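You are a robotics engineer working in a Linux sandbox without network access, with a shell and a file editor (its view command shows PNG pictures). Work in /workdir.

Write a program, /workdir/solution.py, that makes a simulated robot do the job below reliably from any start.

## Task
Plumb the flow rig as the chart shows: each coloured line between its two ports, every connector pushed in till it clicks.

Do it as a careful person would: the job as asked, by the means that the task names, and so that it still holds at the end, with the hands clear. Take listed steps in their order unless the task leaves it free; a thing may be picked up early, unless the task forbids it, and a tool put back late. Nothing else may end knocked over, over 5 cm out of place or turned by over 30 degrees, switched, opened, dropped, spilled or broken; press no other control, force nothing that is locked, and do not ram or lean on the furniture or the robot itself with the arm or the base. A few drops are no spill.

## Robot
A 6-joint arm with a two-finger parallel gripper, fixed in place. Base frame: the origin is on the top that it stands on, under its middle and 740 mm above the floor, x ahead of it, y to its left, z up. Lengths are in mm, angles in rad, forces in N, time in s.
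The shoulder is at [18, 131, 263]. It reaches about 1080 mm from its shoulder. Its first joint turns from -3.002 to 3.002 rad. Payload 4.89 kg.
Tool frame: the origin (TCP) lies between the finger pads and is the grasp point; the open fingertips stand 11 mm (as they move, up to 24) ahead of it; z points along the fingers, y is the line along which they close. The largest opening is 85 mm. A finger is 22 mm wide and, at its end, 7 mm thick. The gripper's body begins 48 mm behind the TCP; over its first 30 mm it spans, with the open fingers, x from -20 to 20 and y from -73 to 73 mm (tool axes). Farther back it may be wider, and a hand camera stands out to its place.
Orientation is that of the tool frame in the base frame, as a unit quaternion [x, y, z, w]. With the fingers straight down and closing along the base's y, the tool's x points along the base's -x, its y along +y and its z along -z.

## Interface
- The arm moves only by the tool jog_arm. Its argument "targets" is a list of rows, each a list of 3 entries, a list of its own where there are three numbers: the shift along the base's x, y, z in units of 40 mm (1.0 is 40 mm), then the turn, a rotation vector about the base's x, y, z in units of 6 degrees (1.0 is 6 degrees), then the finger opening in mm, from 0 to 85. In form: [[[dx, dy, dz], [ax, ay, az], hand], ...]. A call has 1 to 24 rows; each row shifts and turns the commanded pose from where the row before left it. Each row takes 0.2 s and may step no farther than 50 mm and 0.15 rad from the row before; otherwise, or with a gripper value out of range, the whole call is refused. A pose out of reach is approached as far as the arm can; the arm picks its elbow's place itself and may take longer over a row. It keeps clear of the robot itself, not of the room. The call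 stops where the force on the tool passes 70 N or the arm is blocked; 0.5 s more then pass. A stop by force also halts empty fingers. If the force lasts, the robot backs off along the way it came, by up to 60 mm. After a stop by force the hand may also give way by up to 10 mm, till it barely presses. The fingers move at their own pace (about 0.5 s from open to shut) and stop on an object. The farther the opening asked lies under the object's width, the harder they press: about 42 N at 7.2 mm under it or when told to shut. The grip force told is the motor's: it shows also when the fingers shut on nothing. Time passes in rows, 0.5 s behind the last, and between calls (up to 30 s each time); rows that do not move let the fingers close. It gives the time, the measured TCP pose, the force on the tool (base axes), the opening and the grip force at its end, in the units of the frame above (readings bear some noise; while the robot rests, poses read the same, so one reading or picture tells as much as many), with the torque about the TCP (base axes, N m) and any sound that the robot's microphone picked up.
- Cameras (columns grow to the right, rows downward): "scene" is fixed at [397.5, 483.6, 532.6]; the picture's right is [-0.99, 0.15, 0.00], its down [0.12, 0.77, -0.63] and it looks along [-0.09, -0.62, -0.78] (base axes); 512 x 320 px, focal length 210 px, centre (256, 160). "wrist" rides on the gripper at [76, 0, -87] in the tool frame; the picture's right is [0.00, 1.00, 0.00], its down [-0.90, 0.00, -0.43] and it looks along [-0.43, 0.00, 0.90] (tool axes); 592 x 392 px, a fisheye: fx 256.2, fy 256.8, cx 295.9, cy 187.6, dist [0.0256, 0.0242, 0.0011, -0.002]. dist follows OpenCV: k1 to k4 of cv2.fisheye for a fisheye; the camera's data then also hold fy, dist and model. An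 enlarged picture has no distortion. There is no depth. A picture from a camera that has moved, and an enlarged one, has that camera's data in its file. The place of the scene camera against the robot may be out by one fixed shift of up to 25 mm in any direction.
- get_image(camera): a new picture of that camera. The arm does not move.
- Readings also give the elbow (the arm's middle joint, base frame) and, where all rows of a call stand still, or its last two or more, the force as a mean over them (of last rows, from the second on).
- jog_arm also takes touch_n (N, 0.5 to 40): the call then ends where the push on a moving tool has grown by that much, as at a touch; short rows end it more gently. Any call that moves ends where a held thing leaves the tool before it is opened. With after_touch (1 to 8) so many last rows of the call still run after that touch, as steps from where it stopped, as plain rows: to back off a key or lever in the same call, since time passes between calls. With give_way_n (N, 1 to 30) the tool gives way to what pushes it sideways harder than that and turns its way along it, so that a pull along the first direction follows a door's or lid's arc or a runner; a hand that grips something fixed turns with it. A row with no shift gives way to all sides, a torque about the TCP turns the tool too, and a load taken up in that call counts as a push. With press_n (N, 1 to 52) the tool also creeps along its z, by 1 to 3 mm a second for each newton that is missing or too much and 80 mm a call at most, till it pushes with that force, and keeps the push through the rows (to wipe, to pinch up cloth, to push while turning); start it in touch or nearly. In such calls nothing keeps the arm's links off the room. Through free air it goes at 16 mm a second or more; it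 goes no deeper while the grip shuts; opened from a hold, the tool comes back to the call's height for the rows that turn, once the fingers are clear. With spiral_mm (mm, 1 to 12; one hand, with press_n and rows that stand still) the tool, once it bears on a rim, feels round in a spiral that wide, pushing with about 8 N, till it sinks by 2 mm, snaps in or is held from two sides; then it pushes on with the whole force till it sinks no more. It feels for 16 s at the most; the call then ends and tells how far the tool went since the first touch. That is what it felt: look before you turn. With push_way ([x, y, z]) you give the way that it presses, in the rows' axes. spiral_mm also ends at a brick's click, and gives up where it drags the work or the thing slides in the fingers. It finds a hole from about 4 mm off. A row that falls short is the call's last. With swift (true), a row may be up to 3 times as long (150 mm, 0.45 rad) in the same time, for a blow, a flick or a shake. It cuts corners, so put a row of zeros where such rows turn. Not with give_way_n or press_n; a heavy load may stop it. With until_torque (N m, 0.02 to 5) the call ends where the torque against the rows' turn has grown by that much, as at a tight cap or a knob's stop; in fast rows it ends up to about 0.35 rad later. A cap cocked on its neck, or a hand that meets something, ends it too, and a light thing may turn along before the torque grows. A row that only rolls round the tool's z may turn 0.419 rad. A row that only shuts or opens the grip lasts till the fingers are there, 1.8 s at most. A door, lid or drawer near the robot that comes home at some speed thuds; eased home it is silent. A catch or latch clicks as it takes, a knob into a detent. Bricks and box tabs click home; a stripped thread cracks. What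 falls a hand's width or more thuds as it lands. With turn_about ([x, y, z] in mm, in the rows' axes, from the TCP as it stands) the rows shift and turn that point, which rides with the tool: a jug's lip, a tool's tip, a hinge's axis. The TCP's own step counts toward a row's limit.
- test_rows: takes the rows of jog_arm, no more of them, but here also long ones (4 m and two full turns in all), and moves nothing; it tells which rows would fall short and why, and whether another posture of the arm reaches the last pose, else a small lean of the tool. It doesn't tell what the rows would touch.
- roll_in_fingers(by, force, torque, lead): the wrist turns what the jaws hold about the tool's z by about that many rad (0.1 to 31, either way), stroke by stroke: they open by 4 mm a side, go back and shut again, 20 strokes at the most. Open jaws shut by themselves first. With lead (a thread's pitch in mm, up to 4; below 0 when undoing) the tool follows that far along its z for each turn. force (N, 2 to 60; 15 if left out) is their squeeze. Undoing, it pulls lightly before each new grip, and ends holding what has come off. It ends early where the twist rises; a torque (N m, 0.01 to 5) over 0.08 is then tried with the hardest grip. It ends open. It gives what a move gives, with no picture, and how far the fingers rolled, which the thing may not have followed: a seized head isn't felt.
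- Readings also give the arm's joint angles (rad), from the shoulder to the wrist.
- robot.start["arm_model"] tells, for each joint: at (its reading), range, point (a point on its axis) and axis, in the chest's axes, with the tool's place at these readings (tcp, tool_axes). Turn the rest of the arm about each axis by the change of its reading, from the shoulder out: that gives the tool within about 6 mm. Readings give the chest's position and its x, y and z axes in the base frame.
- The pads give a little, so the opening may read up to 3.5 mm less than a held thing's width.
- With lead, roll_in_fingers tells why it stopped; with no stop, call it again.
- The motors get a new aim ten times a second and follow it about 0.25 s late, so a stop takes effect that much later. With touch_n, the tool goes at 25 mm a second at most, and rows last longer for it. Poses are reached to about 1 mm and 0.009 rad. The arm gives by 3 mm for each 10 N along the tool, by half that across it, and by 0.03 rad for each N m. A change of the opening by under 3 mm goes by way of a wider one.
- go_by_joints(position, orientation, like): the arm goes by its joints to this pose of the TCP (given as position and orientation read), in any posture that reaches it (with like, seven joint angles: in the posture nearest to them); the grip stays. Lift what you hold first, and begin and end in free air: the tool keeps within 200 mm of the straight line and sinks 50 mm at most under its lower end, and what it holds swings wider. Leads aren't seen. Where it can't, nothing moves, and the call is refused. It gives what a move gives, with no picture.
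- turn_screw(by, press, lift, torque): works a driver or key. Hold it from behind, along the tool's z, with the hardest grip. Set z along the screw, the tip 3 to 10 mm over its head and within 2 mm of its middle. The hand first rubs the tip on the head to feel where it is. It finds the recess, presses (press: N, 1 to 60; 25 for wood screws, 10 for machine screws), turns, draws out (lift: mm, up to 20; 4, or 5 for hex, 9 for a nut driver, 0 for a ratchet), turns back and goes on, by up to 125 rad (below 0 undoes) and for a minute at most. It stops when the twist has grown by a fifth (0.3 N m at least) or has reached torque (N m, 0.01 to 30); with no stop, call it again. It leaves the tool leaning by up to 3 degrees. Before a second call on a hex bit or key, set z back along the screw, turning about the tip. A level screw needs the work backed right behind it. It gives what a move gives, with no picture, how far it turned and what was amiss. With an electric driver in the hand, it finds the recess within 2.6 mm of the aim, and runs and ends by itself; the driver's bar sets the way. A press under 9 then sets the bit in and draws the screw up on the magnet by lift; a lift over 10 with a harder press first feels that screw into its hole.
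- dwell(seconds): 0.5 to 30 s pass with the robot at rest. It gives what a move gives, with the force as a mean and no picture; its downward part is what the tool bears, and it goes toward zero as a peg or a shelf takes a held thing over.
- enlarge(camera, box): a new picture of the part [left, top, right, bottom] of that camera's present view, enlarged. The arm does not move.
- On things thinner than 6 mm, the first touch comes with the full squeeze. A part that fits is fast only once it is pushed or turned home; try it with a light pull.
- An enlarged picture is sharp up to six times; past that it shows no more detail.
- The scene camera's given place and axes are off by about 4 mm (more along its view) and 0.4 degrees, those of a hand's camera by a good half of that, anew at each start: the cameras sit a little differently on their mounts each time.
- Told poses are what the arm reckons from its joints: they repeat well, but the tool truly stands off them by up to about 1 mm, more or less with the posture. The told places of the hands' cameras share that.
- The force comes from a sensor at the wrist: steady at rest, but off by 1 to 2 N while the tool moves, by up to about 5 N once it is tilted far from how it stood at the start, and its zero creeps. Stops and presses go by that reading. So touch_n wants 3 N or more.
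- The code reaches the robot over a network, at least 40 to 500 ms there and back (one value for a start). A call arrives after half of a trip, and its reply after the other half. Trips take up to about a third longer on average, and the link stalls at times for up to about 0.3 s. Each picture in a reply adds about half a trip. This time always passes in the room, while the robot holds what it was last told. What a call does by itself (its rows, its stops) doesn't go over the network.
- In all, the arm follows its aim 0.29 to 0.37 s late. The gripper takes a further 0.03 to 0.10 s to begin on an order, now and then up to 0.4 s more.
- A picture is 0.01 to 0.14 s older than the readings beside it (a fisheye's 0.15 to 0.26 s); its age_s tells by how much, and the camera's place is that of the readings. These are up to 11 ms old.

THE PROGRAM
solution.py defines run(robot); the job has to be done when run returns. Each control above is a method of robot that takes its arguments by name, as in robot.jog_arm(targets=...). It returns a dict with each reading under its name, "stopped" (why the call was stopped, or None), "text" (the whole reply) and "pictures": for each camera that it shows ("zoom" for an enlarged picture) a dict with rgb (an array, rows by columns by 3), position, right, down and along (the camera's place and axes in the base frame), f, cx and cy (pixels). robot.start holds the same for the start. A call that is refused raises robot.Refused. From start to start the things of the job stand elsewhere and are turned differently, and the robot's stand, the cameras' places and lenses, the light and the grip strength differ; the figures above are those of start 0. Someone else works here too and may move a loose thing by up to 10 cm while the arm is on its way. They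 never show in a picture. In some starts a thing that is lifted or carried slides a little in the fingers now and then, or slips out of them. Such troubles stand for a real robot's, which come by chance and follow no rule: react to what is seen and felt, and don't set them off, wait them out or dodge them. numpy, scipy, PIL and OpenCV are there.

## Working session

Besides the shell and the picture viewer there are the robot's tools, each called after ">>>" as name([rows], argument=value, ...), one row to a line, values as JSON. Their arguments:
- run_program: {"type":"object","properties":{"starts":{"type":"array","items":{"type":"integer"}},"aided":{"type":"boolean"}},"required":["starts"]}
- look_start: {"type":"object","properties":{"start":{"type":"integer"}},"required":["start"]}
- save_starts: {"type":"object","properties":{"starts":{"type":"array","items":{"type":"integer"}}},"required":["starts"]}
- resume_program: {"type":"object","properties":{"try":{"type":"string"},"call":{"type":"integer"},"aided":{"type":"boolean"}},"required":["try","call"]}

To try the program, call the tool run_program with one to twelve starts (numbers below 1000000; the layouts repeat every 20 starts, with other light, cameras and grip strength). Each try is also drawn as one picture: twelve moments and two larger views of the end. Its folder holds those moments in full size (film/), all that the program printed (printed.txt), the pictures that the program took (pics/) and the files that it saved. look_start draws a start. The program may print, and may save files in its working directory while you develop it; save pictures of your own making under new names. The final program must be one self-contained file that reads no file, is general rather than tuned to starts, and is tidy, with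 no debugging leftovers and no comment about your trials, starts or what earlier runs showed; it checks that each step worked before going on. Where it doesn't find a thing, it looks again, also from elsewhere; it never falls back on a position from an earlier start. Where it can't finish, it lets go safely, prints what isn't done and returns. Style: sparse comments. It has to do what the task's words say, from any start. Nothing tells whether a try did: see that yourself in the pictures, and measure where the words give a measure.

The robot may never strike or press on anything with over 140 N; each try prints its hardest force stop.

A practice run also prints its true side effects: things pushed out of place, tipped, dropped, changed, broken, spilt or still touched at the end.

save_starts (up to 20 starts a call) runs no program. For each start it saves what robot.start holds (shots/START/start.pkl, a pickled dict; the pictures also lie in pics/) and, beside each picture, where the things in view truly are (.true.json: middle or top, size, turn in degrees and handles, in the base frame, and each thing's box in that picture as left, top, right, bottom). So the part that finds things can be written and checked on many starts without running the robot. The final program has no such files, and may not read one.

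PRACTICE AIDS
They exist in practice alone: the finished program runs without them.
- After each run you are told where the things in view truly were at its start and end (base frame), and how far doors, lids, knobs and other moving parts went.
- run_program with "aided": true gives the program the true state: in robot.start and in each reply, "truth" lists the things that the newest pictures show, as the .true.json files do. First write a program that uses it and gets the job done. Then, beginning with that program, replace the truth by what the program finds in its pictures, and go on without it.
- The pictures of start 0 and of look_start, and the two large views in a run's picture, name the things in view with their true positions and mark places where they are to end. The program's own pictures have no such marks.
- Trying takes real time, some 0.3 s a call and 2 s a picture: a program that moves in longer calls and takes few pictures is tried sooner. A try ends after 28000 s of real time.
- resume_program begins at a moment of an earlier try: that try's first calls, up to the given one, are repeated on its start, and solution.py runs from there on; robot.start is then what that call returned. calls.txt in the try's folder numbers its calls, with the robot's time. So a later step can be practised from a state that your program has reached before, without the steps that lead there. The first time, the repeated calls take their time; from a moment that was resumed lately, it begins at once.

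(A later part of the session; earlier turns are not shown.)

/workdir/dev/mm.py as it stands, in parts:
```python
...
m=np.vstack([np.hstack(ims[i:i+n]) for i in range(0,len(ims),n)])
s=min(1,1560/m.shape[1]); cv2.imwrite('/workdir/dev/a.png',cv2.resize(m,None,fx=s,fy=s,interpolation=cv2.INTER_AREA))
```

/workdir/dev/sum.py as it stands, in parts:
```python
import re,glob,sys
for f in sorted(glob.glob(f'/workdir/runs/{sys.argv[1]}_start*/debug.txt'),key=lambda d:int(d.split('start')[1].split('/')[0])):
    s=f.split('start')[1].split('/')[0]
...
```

View /workdir/runs/025_start105/film.png

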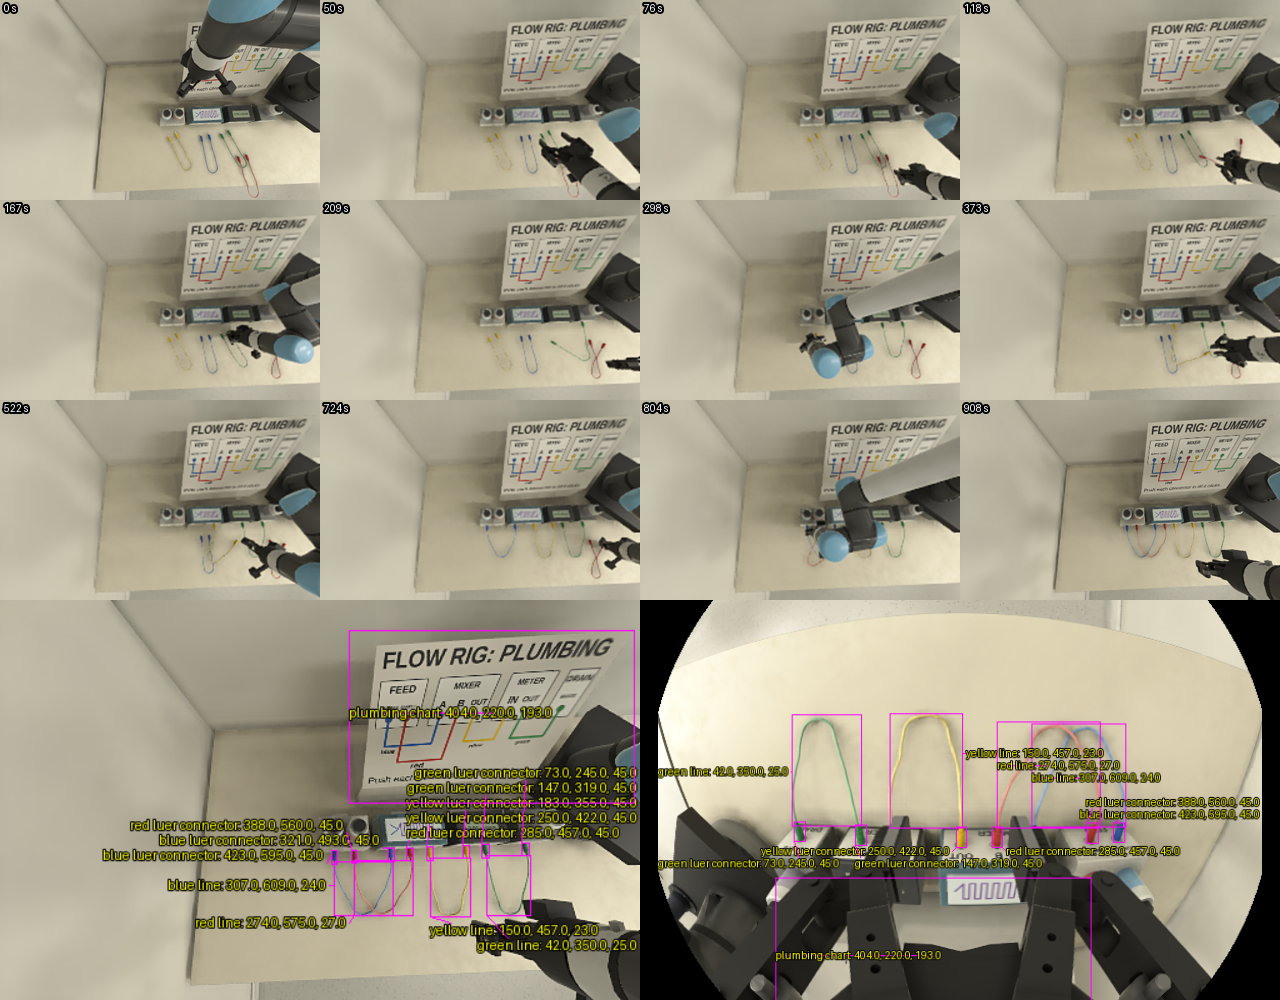

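```bash
cd /workdir; ls runs/025_start105 runs/025_start105/film; ls runs/025_start105/pics | tail -24; tail -22 runs/025_start105/calls.txt | cut -c1-200
```

```text
runs/025_start105:
calls.txt
film
film.png
pics
printed.txt
solution.py

runs/025_start105/film:
00_0s.png
01_50s.png
02_76s.png
03_118s.png
04_167s.png
05_209s.png
06_298s.png
07_373s.png
08_522s.png
09_724s.png
10_804s.png
11_908s.png
481_zoom.json
481_zoom.png
488_zoom.json
488_zoom.png
492_zoom.json
492_zoom.png
495_zoom.json
495_zoom.png
507_zoom.json
507_zoom.png
509_zoom.json
509_zoom.png
511_zoom.json
511_zoom.png
513_zoom.json
513_zoom.png
515_zoom.json
515_zoom.png
518_zoom.json
518_zoom.png
520_zoom.json
520_zoom.png
522_zoom.json
522_zoom.png
450 871.0 s jog_arm
451 874.4 s jog_arm
452 875.9 s jog_arm
453 878.1 s jog_arm
454 880.1 s jog_arm
455 883.3 s jog_arm
456 883.6 s enlarge
457 886.3 s jog_arm
458 886.6 s enlarge
459 889.0 s jog_arm
460 889.4 s enlarge
461 892.0 s jog_arm
462 892.4 s enlarge
463 894.8 s jog_arm
464 895.1 s enlarge
465 897.5 s jog_arm
466 897.9 s enlarge
467 900.5 s jog_arm
468 900.9 s enlarge
469 903.3 s jog_arm
470 903.6 s enlarge
471 907.4 s jog_arm
```

```bash
cd /workdir && cat > dev/last8.py <<'E'
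import sys,glob,cv2,numpy as np
rows=[]
for d in sorted(glob.glob(f'/workdir/runs/{sys.argv[1]}_start*'),key=lambda d:int(d.split('start')[1])):
    fs=sorted(glob.glob(d+'/pics/*_zoom.png'),key=lambda f:int(f.split('/')[-1].split('_')[0]))[-8:]
    r=[]
    for f in fs:
        im=cv2.imread(f); h,w=im.shape[:2]
        im=im[int(.2*h):int(.85*h),int(.1*w):int(.9*w)]
        r.append(cv2.resize(im,(170,138),interpolation=cv2.INTER_AREA))
    r=np.hstack(r); cv2.putText(r,d.split('start')[1],(3,16),0,0.55,(255,0,255),2); rows.append(r)
cv2.imwrite('/workdir/dev/a.png',np.vstack(rows))
E
python3 dev/last8.py 025
```

```text
(no output)
```

View /workdir/dev/a.png

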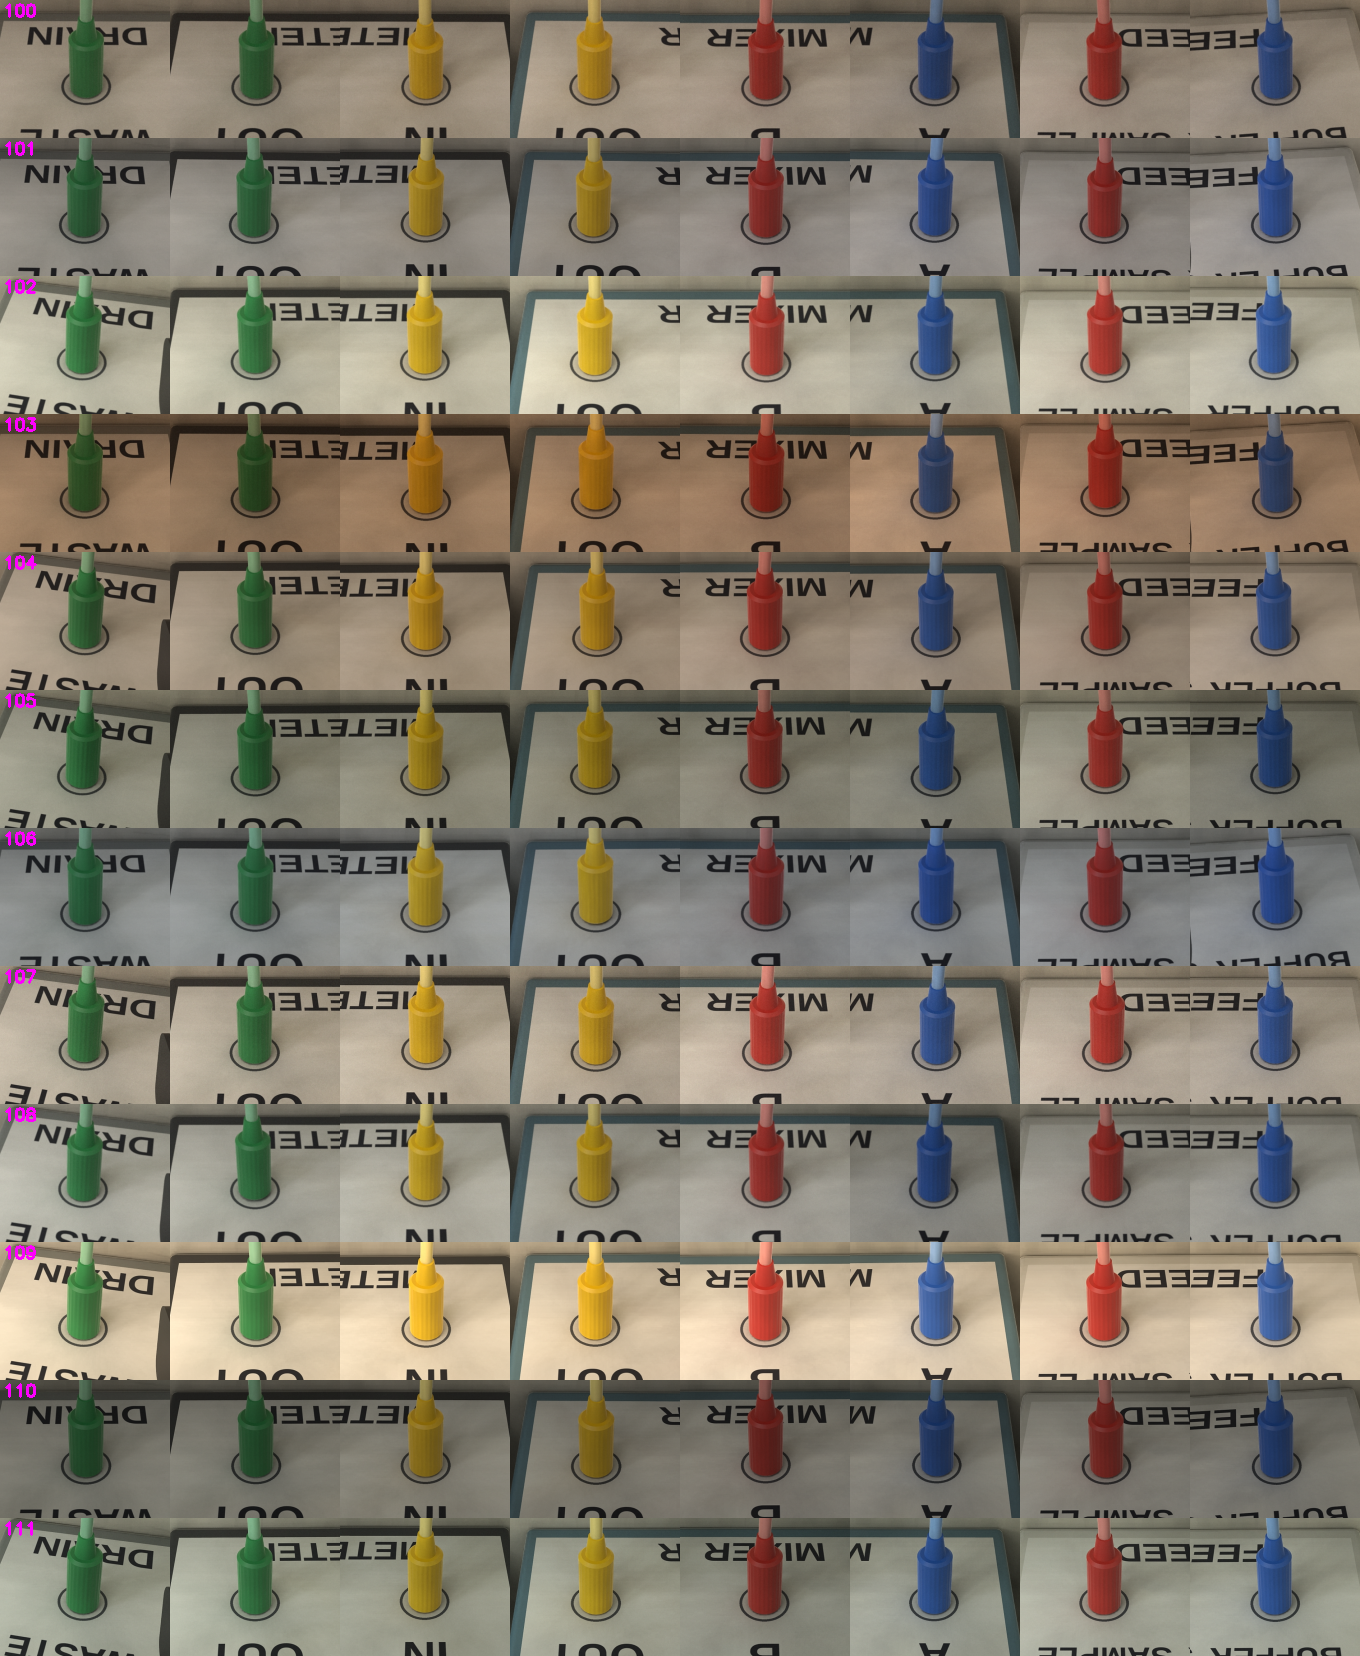

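>>> run_program(starts=[112,113,114,115,116,117,118,119,4725,83907,250631,917354], aided=false)

```text
start 112: the program ran to its end; ended at 913 s after 557 calls; force stops 0; side effects: none; picture: runs/026_start112/film.png
truly, at the start (base frame, mm): blue line middle [878.0, 11.0, 8.0]; blue luer connector middle [831.0, -72.0, 6.0], turned -22.0 degrees; blue luer connector middle [800.0, -52.0, 6.0], turned -56.0 degrees; red line middle [549.0, 97.0, 3.0]; red luer connector middle [579.0, -1.0, 6.0], turned -175.0 degrees; red luer connector middle [536.0, -5.0, 6.0], turned -175.0 degrees; yellow line middle [918.0, 106.0, 3.0]; yellow luer connector middle [932.0, 1.0, 6.0], turned 177.0 degrees; yellow luer connector middle [884.0, 10.0, 6.0], turned 172.0 degrees; green line middle [661.0, 0.0, 3.0]; green luer connector middle [656.0, -103.0, 6.0], turned 165.0 degrees; green luer connector middle [614.0, -91.0, 6.0], turned 165.0 degrees
truly, at the end (base frame, mm): blue line middle [894.0, -46.0, 32.0]; blue luer connector middle [970.0, -128.0, 45.0], turned -1.0 degrees; red line middle [853.0, -34.0, 31.0]; red luer connector middle [920.0, -128.0, 45.0], turned -179.0 degrees; red luer connector middle [775.0, -128.0, 45.0], turned -180.0 degrees; yellow line middle [679.0, -33.0, 23.0]; yellow luer connector middle [725.0, -128.0, 45.0], turned -180.0 degrees; green line middle [527.0, -32.0, 25.0]; green luer connector middle [580.0, -128.0, 45.0], turned -180.0 degrees; green luer connector middle [475.0, -129.0, 45.0], turned 180.0 degrees; plumbing chart middle [723.0, -382.0, 193.0], turned -180.0 degrees
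All lines are plugged as the chart shows.

start 113: the program ran to its end; ended at 608 s after 389 calls; force stops 0; side effects: none; picture: runs/026_start113/film.png
truly, at the start (base frame, mm): blue line middle [847.0, 69.0, 3.0]; blue luer connector middle [861.0, -33.0, 6.0], turned 176.0 degrees; blue luer connector middle [818.0, -29.0, 6.0], turned 176.0 degrees; red line middle [462.0, 13.0, 3.0]; red luer connector middle [516.0, -75.0, 6.0], turned -161.0 degrees; red luer connector middle [474.0, -89.0, 6.0], turned -161.0 degrees; yellow line middle [900.0, 1.0, 3.0]; yellow luer connector middle [900.0, -99.0, 6.0], turned 173.0 degrees; yellow luer connector middle [857.0, -94.0, 6.0], turned 173.0 degrees; green line middle [722.0, 3.0, 3.0]; green luer connector middle [695.0, -96.0, 6.0], turned 152.0 degrees; green luer connector middle [656.0, -76.0, 6.0], turned 152.0 degrees
truly, at the end (base frame, mm): blue line middle [898.0, -37.0, 24.0]; blue luer connector middle [970.0, -128.0, 45.0], turned -180.0 degrees; red line middle [849.0, -36.0, 24.0]; red luer connector middle [920.0, -129.0, 45.0], turned -180.0 degrees; red luer connector middle [775.0, -129.0, 45.0], turned -180.0 degrees; yellow line middle [685.0, -33.0, 23.0]; yellow luer connector middle [725.0, -128.0, 45.0], turned -180.0 degrees; green line middle [527.0, -32.0, 25.0]; green luer connector middle [580.0, -128.0, 45.0], turned -180.0 degrees; green luer connector middle [475.0, -129.0, 45.0], turned 180.0 degrees; plumbing chart middle [817.0, -383.0, 193.0], turned 179.0 degrees
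All lines are plugged as the chart shows.

start 114: the program ran to its end; ended at 620 s after 391 calls; force stops 0; side effects: none; picture: runs/026_start114/film.png
truly, at the start (base frame, mm): blue line middle [181.0, 549.0, 3.0]; blue luer connector middle [269.0, 498.0, 6.0], turned -132.0 degrees; blue luer connector middle [240.0, 465.0, 6.0], turned -132.0 degrees; red line middle [63.0, 436.0, 3.0]; red luer connector middle [144.0, 373.0, 6.0], turned -140.0 degrees; red luer connector middle [110.0, 344.0, 6.0], turned -140.0 degrees; yellow line middle [305.0, 693.0, 3.0]; yellow luer connector middle [359.0, 605.0, 6.0], turned -161.0 degrees; yellow luer connector middle [317.0, 591.0, 6.0], turned -161.0 degrees; green line middle [112.0, 495.0, 3.0]; green luer connector middle [197.0, 436.0, 6.0], turned -138.0 degrees; green luer connector middle [164.0, 406.0, 6.0], turned -138.0 degrees
truly, at the end (base frame, mm): blue line middle [308.0, 609.0, 22.0]; blue luer connector middle [423.0, 595.0, 45.0], turned -135.0 degrees; blue luer connector middle [321.0, 493.0, 45.0], turned -135.0 degrees; red line middle [273.0, 576.0, 24.0]; red luer connector middle [388.0, 560.0, 45.0], turned -135.0 degrees; red luer connector middle [285.0, 457.0, 45.0], turned -135.0 degrees; yellow line middle [150.0, 457.0, 23.0]; yellow luer connector middle [250.0, 422.0, 45.0], turned -135.0 degrees; yellow luer connector middle [183.0, 355.0, 45.0], turned -135.0 degrees; green line middle [41.0, 349.0, 26.0]; green luer connector middle [147.0, 319.0, 45.0], turned -134.0 degrees; green luer connector middle [73.0, 245.0, 45.0], turned -135.0 degrees; plumbing chart middle [512.0, 300.0, 193.0], turned -137.0 degrees
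All lines are plugged as the chart shows.

start 115: the program ran to its end; ended at 646 s after 392 calls; force stops 0; side effects: none; picture: runs/026_start115/film.png
truly, at the start (base frame, mm): blue line middle [179.0, 575.0, 6.0]; blue luer connector middle [245.0, 500.0, 6.0], turned -145.0 degrees; blue luer connector middle [209.0, 475.0, 6.0], turned -145.0 degrees; red line middle [65.0, 399.0, 3.0]; red luer connector middle [106.0, 305.0, 6.0], turned -169.0 degrees; red luer connector middle [63.0, 296.0, 6.0], turned -169.0 degrees; yellow line middle [152.0, 669.0, 3.0]; yellow luer connector middle [238.0, 612.0, 6.0], turned -136.0 degrees; yellow luer connector middle [207.0, 581.0, 6.0], turned -136.0 degrees; green line middle [61.0, 567.0, 3.0]; green luer connector middle [161.0, 542.0, 6.0], turned -116.0 degrees; green luer connector middle [141.0, 503.0, 6.0], turned -116.0 degrees; plumbing chart middle [432.0, 243.0, 193.0], turned -133.0 degrees
truly, at the end (base frame, mm): blue line middle [311.0, 612.0, 24.0]; blue luer connector middle [423.0, 595.0, 45.0], turned -134.0 degrees; red line middle [272.0, 576.0, 24.0]; red luer connector middle [387.0, 561.0, 44.0], turned -135.0 degrees; red luer connector middle [285.0, 457.0, 45.0], turned -135.0 degrees; yellow line middle [149.0, 457.0, 24.0]; yellow luer connector middle [250.0, 422.0, 45.0], turned -135.0 degrees; green line middle [42.0, 349.0, 23.0]; green luer connector middle [147.0, 319.0, 45.0], turned -135.0 degrees; green luer connector middle [73.0, 245.0, 45.0], turned -135.0 degrees; plumbing chart middle [432.0, 243.0, 193.0], turned -133.0 degrees
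All lines are plugged as the chart shows.

start 116: the program ran to its end; ended at 779 s after 473 calls; force stops 0; side effects: none; picture: runs/026_start116/film.png
truly, at the start (base frame, mm): blue line middle [751.0, 73.0, 3.0]; blue luer connector middle [796.0, -19.0, 6.0], turned -166.0 degrees; blue luer connector middle [754.0, -29.0, 6.0], turned -166.0 degrees; red line middle [551.0, 35.0, 3.0]; red luer connector middle [597.0, -57.0, 6.0], turned -166.0 degrees; red luer connector middle [554.0, -68.0, 6.0], turned -166.0 degrees; yellow line middle [833.0, 29.0, 3.0]; yellow luer connector middle [875.0, -64.0, 6.0], turned -168.0 degrees; yellow luer connector middle [833.0, -73.0, 6.0], turned -168.0 degrees; green line middle [689.0, 52.0, 3.0]; green luer connector middle [712.0, -48.0, 6.0], turned -180.0 degrees; green luer connector middle [668.0, -49.0, 6.0], turned -180.0 degrees; plumbing chart middle [744.0, -411.0, 193.0], turned 176.0 degrees
truly, at the end (base frame, mm): blue line middle [898.0, -37.0, 24.0]; blue luer connector middle [970.0, -128.0, 45.0], turned -179.0 degrees; red line middle [849.0, -36.0, 23.0]; red luer connector middle [920.0, -128.0, 45.0], turned -180.0 degrees; red luer connector middle [775.0, -128.0, 45.0], turned -180.0 degrees; yellow line middle [678.0, -33.0, 23.0]; yellow luer connector middle [725.0, -128.0, 45.0], turned -179.0 degrees; green line middle [527.0, -32.0, 25.0]; green luer connector middle [580.0, -128.0, 45.0], turned -180.0 degrees; green luer connector middle [475.0, -128.0, 45.0], turned 180.0 degrees; plumbing chart middle [744.0, -411.0, 193.0], turned 176.0 degrees
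Looking again: stopped in row 8: the held thing left the tool; the commanded pose is now the measured one
Looking again: stopped in row 10: the held thing left the tool; the commanded pose is now the measured one
Looking again: stopped in row 8: the held thing left the tool; the commanded pose is now the measured one
Looking again: stopped in row 9: the held thing left the tool; the commanded pose is now the measured one
All lines are plugged as the chart shows.

start 117: the program ran to its end; ended at 773 s after 437 calls; force stops 0; side effects: none; picture: runs/026_start117/film.png
truly, at the start (base frame, mm): blue line middle [131.0, 519.0, 4.0]; blue luer connector middle [233.0, 510.0, 6.0], turned -108.0 degrees; blue luer connector middle [220.0, 468.0, 6.0], turned -108.0 degrees; red line middle [-60.0, 387.0, 3.0]; red luer connector middle [41.0, 366.0, 6.0], turned -114.0 degrees; red luer connector middle [23.0, 326.0, 6.0], turned -114.0 degrees; yellow line middle [259.0, 634.0, 3.0]; yellow luer connector middle [348.0, 582.0, 6.0], turned -133.0 degrees; yellow luer connector middle [319.0, 550.0, 6.0], turned -133.0 degrees; green line middle [124.0, 516.0, 6.0]; green luer connector middle [154.0, 423.0, 7.0], turned 26.0 degrees; green luer connector middle [124.0, 417.0, 6.0], turned -5.0 degrees
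truly, at the end (base frame, mm): blue line middle [306.0, 605.0, 28.0]; blue luer connector middle [321.0, 493.0, 45.0], turned 45.0 degrees; blue luer connector middle [423.0, 595.0, 45.0], turned 45.0 degrees; red line middle [273.0, 576.0, 25.0]; red luer connector middle [388.0, 560.0, 45.0], turned -135.0 degrees; red luer connector middle [285.0, 457.0, 45.0], turned -135.0 degrees; yellow line middle [147.0, 455.0, 23.0]; yellow luer connector middle [250.0, 422.0, 45.0], turned -135.0 degrees; yellow luer connector middle [183.0, 355.0, 45.0], turned -135.0 degrees; green line middle [43.0, 350.0, 26.0]; green luer connector middle [73.0, 245.0, 45.0], turned 45.0 degrees; green luer connector middle [147.0, 319.0, 45.0], turned 45.0 degrees; plumbing chart middle [490.0, 268.0, 193.0], turned -137.0 degrees
Looking again: stopped in row 8: the held thing left the tool; the commanded pose is now the measured one
All lines are plugged as the chart shows.

start 118: the program ran to its end; ended at 560 s after 361 calls; force stops 0; side effects: none; picture: runs/026_start118/film.png
truly, at the start (base frame, mm): blue line middle [761.0, 10.0, 4.0]; blue luer connector middle [731.0, -86.0, 6.0], turned 172.0 degrees; red line middle [641.0, 103.0, 3.0]; red luer connector middle [664.0, 2.0, 6.0], turned -179.0 degrees; red luer connector middle [620.0, 2.0, 6.0], turned -179.0 degrees; yellow line middle [848.0, 1.0, 3.0]; green line middle [727.0, 112.0, 3.0]
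truly, at the end (base frame, mm): blue line middle [895.0, -38.0, 22.0]; blue luer connector middle [970.0, -128.0, 45.0], turned -180.0 degrees; red line middle [845.0, -36.0, 23.0]; red luer connector middle [920.0, -128.0, 45.0], turned -179.0 degrees; red luer connector middle [775.0, -128.0, 45.0], turned 180.0 degrees; yellow line middle [677.0, -33.0, 23.0]; yellow luer connector middle [725.0, -128.0, 45.0], turned -180.0 degrees; green line middle [526.0, -33.0, 23.0]; green luer connector middle [580.0, -128.0, 45.0], turned 180.0 degrees; green luer connector middle [475.0, -128.0, 45.0], turned -180.0 degrees; plumbing chart middle [738.0, -394.0, 193.0], turned 178.0 degrees
All lines are plugged as the chart shows.

start 119: the program ran to its end; ended at 697 s after 393 calls; force stops 0; side effects: none; picture: runs/026_start119/film.png
truly, at the start (base frame, mm): blue line middle [177.0, 582.0, 3.0]; blue luer connector middle [246.0, 507.0, 6.0], turned -150.0 degrees; blue luer connector middle [208.0, 485.0, 6.0], turned -150.0 degrees; red line middle [-67.0, 400.0, 3.0]; red luer connector middle [34.0, 381.0, 6.0], turned -113.0 degrees; red luer connector middle [17.0, 341.0, 6.0], turned -113.0 degrees; yellow line middle [275.0, 727.0, 3.0]; yellow luer connector middle [313.0, 631.0, 6.0], turned -171.0 degrees; yellow luer connector middle [269.0, 624.0, 6.0], turned -171.0 degrees; green line middle [67.0, 489.0, 3.0]; green luer connector middle [135.0, 411.0, 6.0], turned -151.0 degrees; green luer connector middle [96.0, 390.0, 6.0], turned -151.0 degrees; plumbing chart middle [444.0, 226.0, 193.0], turned -135.0 degrees
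truly, at the end (base frame, mm): blue line middle [307.0, 609.0, 24.0]; blue luer connector middle [423.0, 595.0, 45.0], turned -135.0 degrees; blue luer connector middle [321.0, 493.0, 45.0], turned -135.0 degrees; red line middle [273.0, 576.0, 24.0]; red luer connector middle [388.0, 560.0, 45.0], turned -135.0 degrees; red luer connector middle [285.0, 457.0, 45.0], turned -135.0 degrees; yellow line middle [150.0, 457.0, 23.0]; yellow luer connector middle [250.0, 422.0, 45.0], turned -135.0 degrees; green line middle [42.0, 349.0, 25.0]; green luer connector middle [147.0, 319.0, 45.0], turned -135.0 degrees; green luer connector middle [73.0, 245.0, 45.0], turned -135.0 degrees; plumbing chart middle [444.0, 226.0, 193.0], turned -135.0 degrees
All lines are plugged as the chart shows.

start 4725: the program ran to its end; ended at 655 s after 397 calls; force stops 0; side effects: none; picture: runs/026_start4725/film.png
truly, at the start (base frame, mm): blue line middle [160.0, 555.0, 3.0]; blue luer connector middle [252.0, 509.0, 6.0], turned -129.0 degrees; blue luer connector middle [224.0, 475.0, 6.0], turned -129.0 degrees; red line middle [-42.0, 503.0, 3.0]; red luer connector middle [52.0, 461.0, 6.0], turned -127.0 degrees; red luer connector middle [26.0, 425.0, 6.0], turned -126.0 degrees; yellow line middle [273.0, 645.0, 3.0]; yellow luer connector middle [375.0, 628.0, 6.0], turned -112.0 degrees; yellow luer connector middle [358.0, 587.0, 6.0], turned -112.0 degrees; green line middle [77.0, 445.0, 3.0]; green luer connector middle [178.0, 425.0, 6.0], turned -113.0 degrees; green luer connector middle [161.0, 385.0, 6.0], turned -113.0 degrees; plumbing chart middle [404.0, 220.0, 193.0], turned -133.0 degrees
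truly, at the end (base frame, mm): blue line middle [307.0, 609.0, 24.0]; blue luer connector middle [423.0, 595.0, 45.0], turned -134.0 degrees; blue luer connector middle [321.0, 493.0, 45.0], turned -135.0 degrees; red line middle [274.0, 576.0, 26.0]; red luer connector middle [285.0, 457.0, 45.0], turned 45.0 degrees; red luer connector middle [388.0, 560.0, 45.0], turned 45.0 degrees; yellow line middle [149.0, 457.0, 23.0]; yellow luer connector middle [250.0, 422.0, 45.0], turned -135.0 degrees; green line middle [42.0, 349.0, 25.0]; green luer connector middle [147.0, 319.0, 45.0], turned -135.0 degrees; green luer connector middle [73.0, 245.0, 45.0], turned -135.0 degrees; plumbing chart middle [404.0, 220.0, 193.0], turned -133.0 degrees
Looking again: stopped in row 7: the held thing left the tool; the commanded pose is now the measured one
All lines are plugged as the chart shows.

start 83907: the program ran to its end; ended at 680 s after 411 calls; force stops 0; side effects: none; picture: runs/026_start83907/film.png
truly, at the start (base frame, mm): blue line middle [172.0, 533.0, 3.0]; blue luer connector middle [277.0, 547.0, 6.0], turned -95.0 degrees; blue luer connector middle [265.0, 489.0, 6.0], turned -100.0 degrees; red line middle [33.0, 385.0, 3.0]; red luer connector middle [78.0, 292.0, 6.0], turned -166.0 degrees; red luer connector middle [35.0, 282.0, 6.0], turned -166.0 degrees; yellow line middle [247.0, 693.0, 3.0]; yellow luer connector middle [348.0, 676.0, 6.0], turned -112.0 degrees; yellow luer connector middle [332.0, 635.0, 6.0], turned -112.0 degrees; green line middle [145.0, 550.0, 5.0]; green luer connector middle [195.0, 460.0, 6.0], turned -159.0 degrees; green luer connector middle [150.0, 447.0, 6.0], turned -169.0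 degrees
truly, at the end (base frame, mm): blue line middle [307.0, 609.0, 24.0]; blue luer connector middle [423.0, 595.0, 45.0], turned -135.0 degrees; blue luer connector middle [321.0, 493.0, 45.0], turned -135.0 degrees; red line middle [273.0, 575.0, 24.0]; red luer connector middle [388.0, 560.0, 45.0], turned -135.0 degrees; red luer connector middle [285.0, 457.0, 45.0], turned -135.0 degrees; yellow line middle [152.0, 459.0, 23.0]; yellow luer connector middle [250.0, 422.0, 45.0], turned -135.0 degrees; yellow luer connector middle [183.0, 355.0, 45.0], turned -135.0 degrees; green line middle [41.0, 349.0, 25.0]; green luer connector middle [147.0, 319.0, 45.0], turned -135.0 degrees; green luer connector middle [73.0, 245.0, 45.0], turned -135.0 degrees; plumbing chart middle [421.0, 248.0, 193.0], turned -140.0 degrees
All lines are plugged as the chart shows.

start 250631: the program ran to its end; ended at 641 s after 391 calls; force stops 0; side effects: none; picture: runs/026_start250631/film.png
truly, at the start (base frame, mm): blue line middle [212.0, 586.0, 3.0]; blue luer connector middle [312.0, 563.0, 6.0], turned -115.0 degrees; blue luer connector middle [293.0, 524.0, 6.0], turned -115.0 degrees; red line middle [7.0, 457.0, 3.0]; red luer connector middle [70.0, 375.0, 6.0], turned -154.0 degrees; yellow line middle [205.0, 713.0, 3.0]; yellow luer connector middle [275.0, 638.0, 6.0], turned -149.0 degrees; yellow luer connector middle [238.0, 616.0, 6.0], turned -149.0 degrees; green line middle [62.0, 543.0, 3.0]; green luer connector middle [159.0, 511.0, 6.0], turned -121.0 degrees; green luer connector middle [137.0, 473.0, 6.0], turned -121.0 degrees; plumbing chart middle [479.0, 257.0, 193.0], turned -138.0 degrees
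truly, at the end (base frame, mm): blue line middle [307.0, 609.0, 24.0]; blue luer connector middle [423.0, 595.0, 45.0], turned -135.0 degrees; red line middle [272.0, 575.0, 24.0]; red luer connector middle [387.0, 560.0, 45.0], turned -134.0 degrees; red luer connector middle [285.0, 457.0, 45.0], turned -135.0 degrees; yellow line middle [149.0, 457.0, 24.0]; yellow luer connector middle [250.0, 422.0, 45.0], turned -135.0 degrees; green line middle [42.0, 349.0, 25.0]; green luer connector middle [147.0, 319.0, 45.0], turned -135.0 degrees; green luer connector middle [73.0, 245.0, 45.0], turned -135.0 degrees; plumbing chart middle [479.0, 257.0, 193.0], turned -138.0 degrees
All lines are plugged as the chart shows.

start 917354: the program ran to its end; ended at 668 s after 419 calls; force stops 0; side effects: none; picture: runs/026_start917354/film.png
truly, at the start (base frame, mm): blue line middle [180.0, 549.0, 3.0]; blue luer connector middle [269.0, 498.0, 6.0], turned -132.0 degrees; blue luer connector middle [240.0, 465.0, 6.0], turned -132.0 degrees; red line middle [63.0, 436.0, 3.0]; red luer connector middle [144.0, 373.0, 6.0], turned -140.0 degrees; red luer connector middle [110.0, 344.0, 6.0], turned -140.0 degrees; yellow line middle [305.0, 693.0, 3.0]; yellow luer connector middle [359.0, 605.0, 6.0], turned -161.0 degrees; yellow luer connector middle [317.0, 591.0, 6.0], turned -161.0 degrees; green line middle [112.0, 495.0, 3.0]; green luer connector middle [196.0, 436.0, 6.0], turned -138.0 degrees; green luer connector middle [164.0, 406.0, 6.0], turned -138.0 degrees; plumbing chart middle [512.0, 300.0, 193.0], turned -137.0 degrees
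truly, at the end (base frame, mm): blue line middle [308.0, 609.0, 22.0]; blue luer connector middle [423.0, 595.0, 45.0], turned -135.0 degrees; red line middle [273.0, 576.0, 24.0]; red luer connector middle [388.0, 560.0, 44.0], turned -135.0 degrees; red luer connector middle [285.0, 457.0, 45.0], turned -135.0 degrees; yellow line middle [149.0, 457.0, 23.0]; yellow luer connector middle [250.0, 422.0, 45.0], turned -135.0 degrees; green line middle [41.0, 349.0, 24.0]; green luer connector middle [147.0, 319.0, 44.0], turned -135.0 degrees; green luer connector middle [73.0, 245.0, 44.0], turned -136.0 degrees; plumbing chart middle [512.0, 300.0, 193.0], turned -137.0 degrees
Looking again: stopped in row 8: the held thing left the tool; the commanded pose is now the measured one
All lines are plugged as the chart shows.
```

```bash
cd /workdir && python3 dev/last8.py 026 && grep -c 'left the tool' runs/025_*/printed.txt runs/026_*/printed.txt | grep -v ':0'; cmp solution.py runs/026_start112/solution.py && cmp solution.py runs/025_start100/solution.py && echo same
```

```text
runs/025_start105/printed.txt:2
runs/026_start116/printed.txt:4
runs/026_start117/printed.txt:1
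runs/026_start4725/printed.txt:1
runs/026_start917354/printed.txt:1
same
```

View /workdir/dev/a.png

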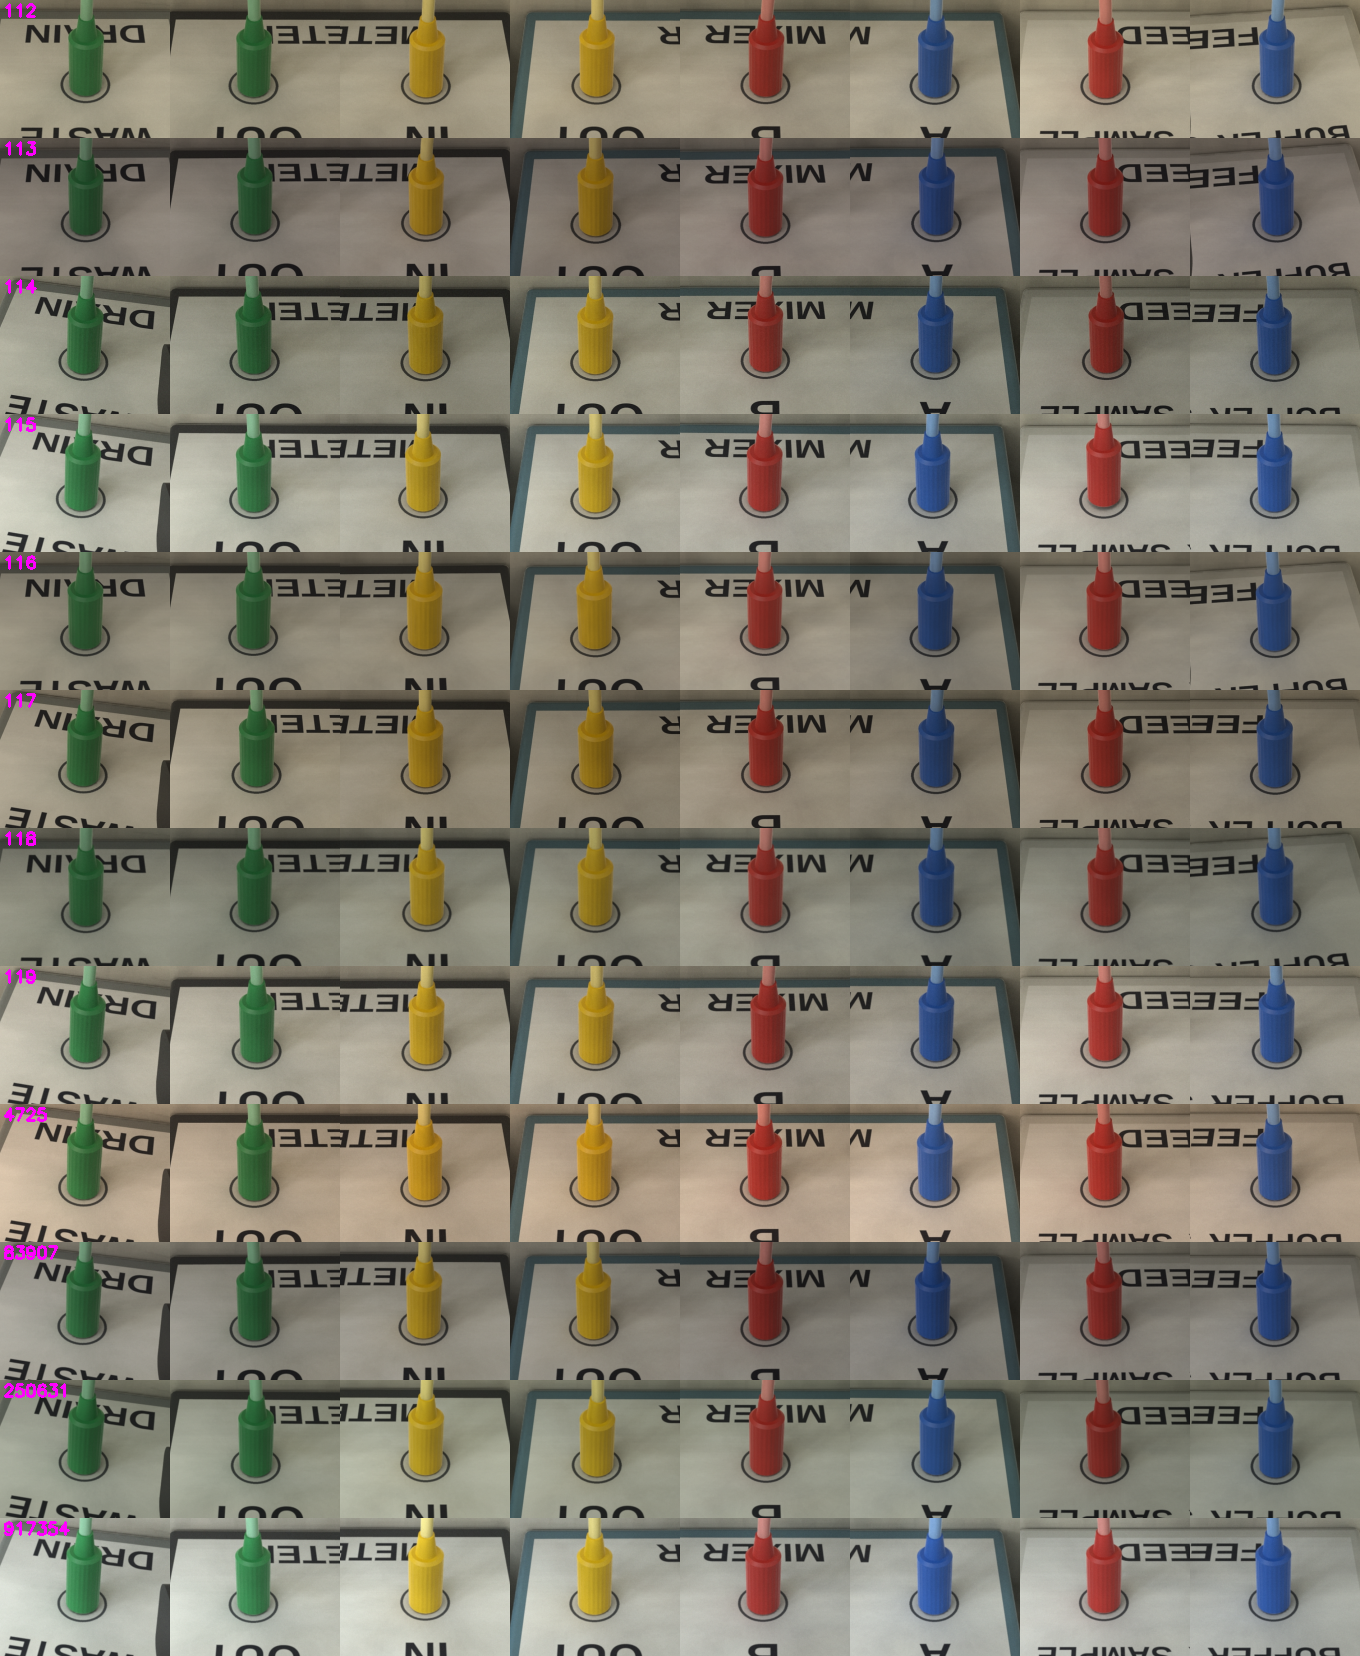

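View /workdir/runs/026_start112/film.png

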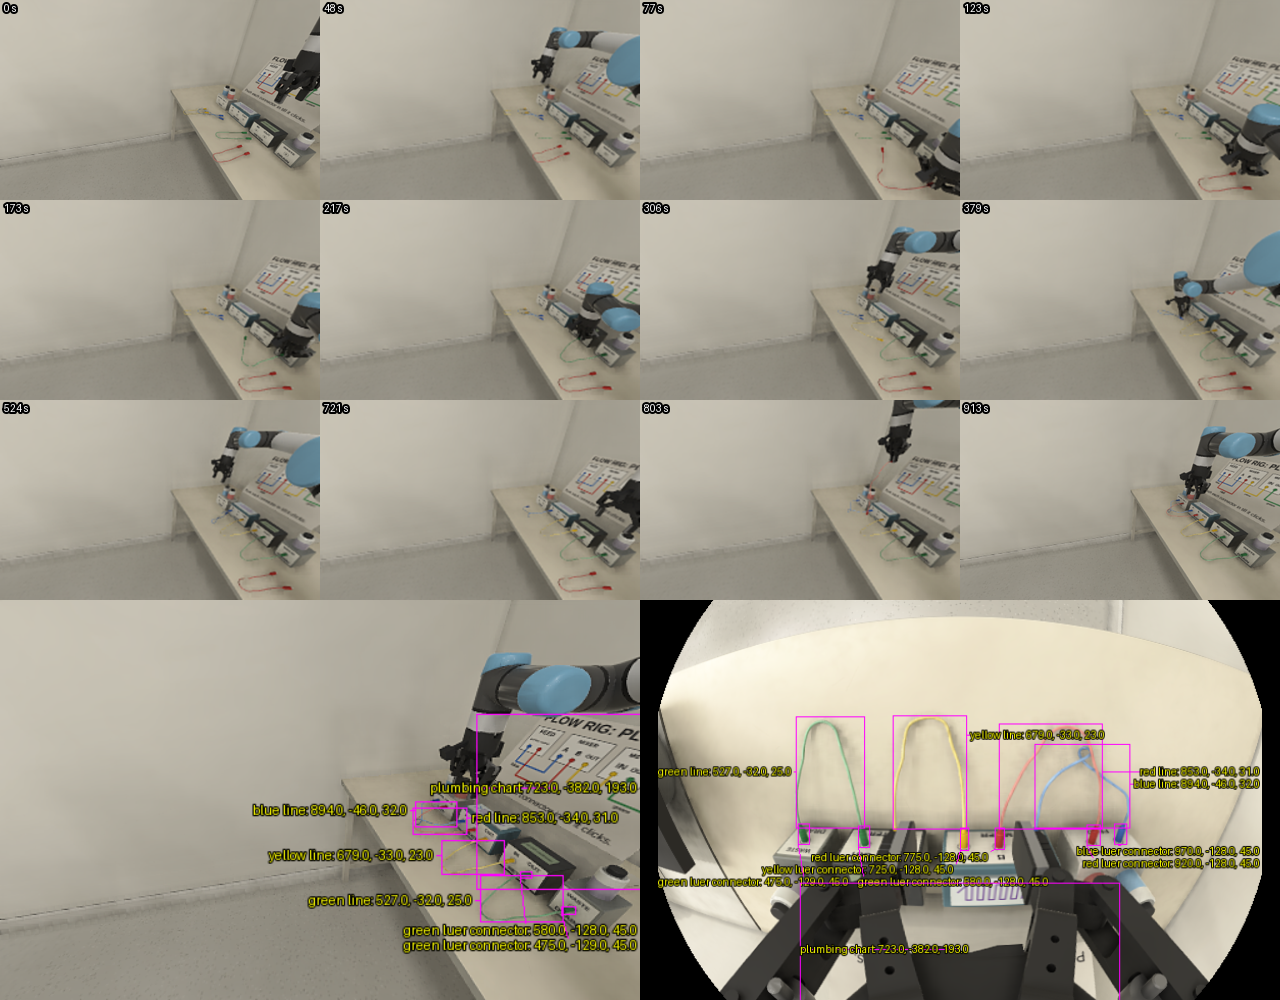

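```bash
cd /workdir && python3 - <<'E'
import glob,cv2,numpy as np
ims=[]
for d in ('026_start115','026_start114','025_start102'):
    fs=sorted(glob.glob(f'runs/{d}/pics/*_zoom.png'),key=lambda f:int(f.split('/')[-1].split('_')[0]))
    im=cv2.imread(fs[-2]); h,w=im.shape[:2]
    im=cv2.resize(im[int(.2*h):int(.85*h),int(.3*w):int(.7*w)],None,fx=2,fy=2,interpolation=cv2.INTER_CUBIC)
    cv2.putText(im,d,(3,20),0,0.7,(255,0,255),2); ims.append(im)
cv2.imwrite('dev/a.png',np.hstack(ims))
E
tail -75 runs/026_start115/calls.txt | tr '\n' ';'; grep -h ' depth' runs/02[234]_*/debug.txt | awk '{print $4, $5}' | sort | uniq -c | sort -k2 -n | head -40
```

```text
318 515.8 s jog_arm;319 520.9 s jog_arm;320 522.3 s jog_arm;321 523.9 s jog_arm;322 524.0 s enlarge;323 528.8 s jog_arm;324 534.0 s jog_arm;325 538.4 s jog_arm;326 540.5 s jog_arm;327 542.7 s jog_arm;328 542.8 s enlarge;329 544.6 s jog_arm;330 548.3 s jog_arm;331 548.5 s enlarge;332 549.6 s jog_arm;333 551.2 s jog_arm;334 552.8 s jog_arm;335 554.3 s jog_arm;336 555.9 s jog_arm;337 557.8 s jog_arm;338 561.0 s jog_arm;339 562.4 s jog_arm;340 564.3 s jog_arm;341 566.1 s jog_arm;342 568.9 s jog_arm;343 569.1 s enlarge;344 571.2 s jog_arm;345 571.3 s enlarge;346 573.4 s jog_arm;347 573.5 s enlarge;348 575.4 s jog_arm;349 575.6 s enlarge;350 579.6 s jog_arm;351 579.7 s enlarge;352 581.5 s jog_arm;353 581.7 s enlarge;354 583.3 s jog_arm;355 584.9 s jog_arm;356 589.7 s jog_arm;357 591.1 s jog_arm;358 592.6 s jog_arm;359 592.8 s enlarge;360 596.1 s jog_arm;361 598.2 s jog_arm;362 598.4 s enlarge;363 600.1 s jog_arm;364 604.7 s jog_arm;365 604.9 s enlarge;366 606.0 s jog_arm;367 607.5 s jog_arm;368 609.1 s jog_arm;369 610.6 s jog_arm;370 612.2 s jog_arm;371 614.2 s jog_arm;372 617.3 s jog_arm;373 618.7 s jog_arm;374 620.7 s jog_arm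;375 622.5 s jog_arm;376 625.4 s jog_arm;377 625.6 s enlarge;378 627.9 s jog_arm;379 628.1 s enlarge;380 630.2 s jog_arm;381 630.4 s enlarge;382 632.7 s jog_arm;383 632.9 s enlarge;384 635.0 s jog_arm;385 635.1 s enlarge;386 637.2 s jog_arm;387 637.5 s enlarge;388 639.8 s jog_arm;389 640.0 s enlarge;390 642.1 s jog_arm;391 642.2 s enlarge;392 645.5 s jog_arm;      1 8.1 ['snap']
      2 8.7 ['snap']
      6 8.8 ['snap']
      7 8.9 ['snap']
     24 9.0 ['snap']
     56 9.1 ['snap']
     53 9.2 ['snap']
     72 9.3 ['snap']
     29 9.4 ['snap']
     23 9.5 ['snap']
      4 9.6 ['snap']
      2 9.7 ['snap']
      4 9.8 ['snap']
      1 10.1 ['snap']
      1 10.2 ['snap']
```

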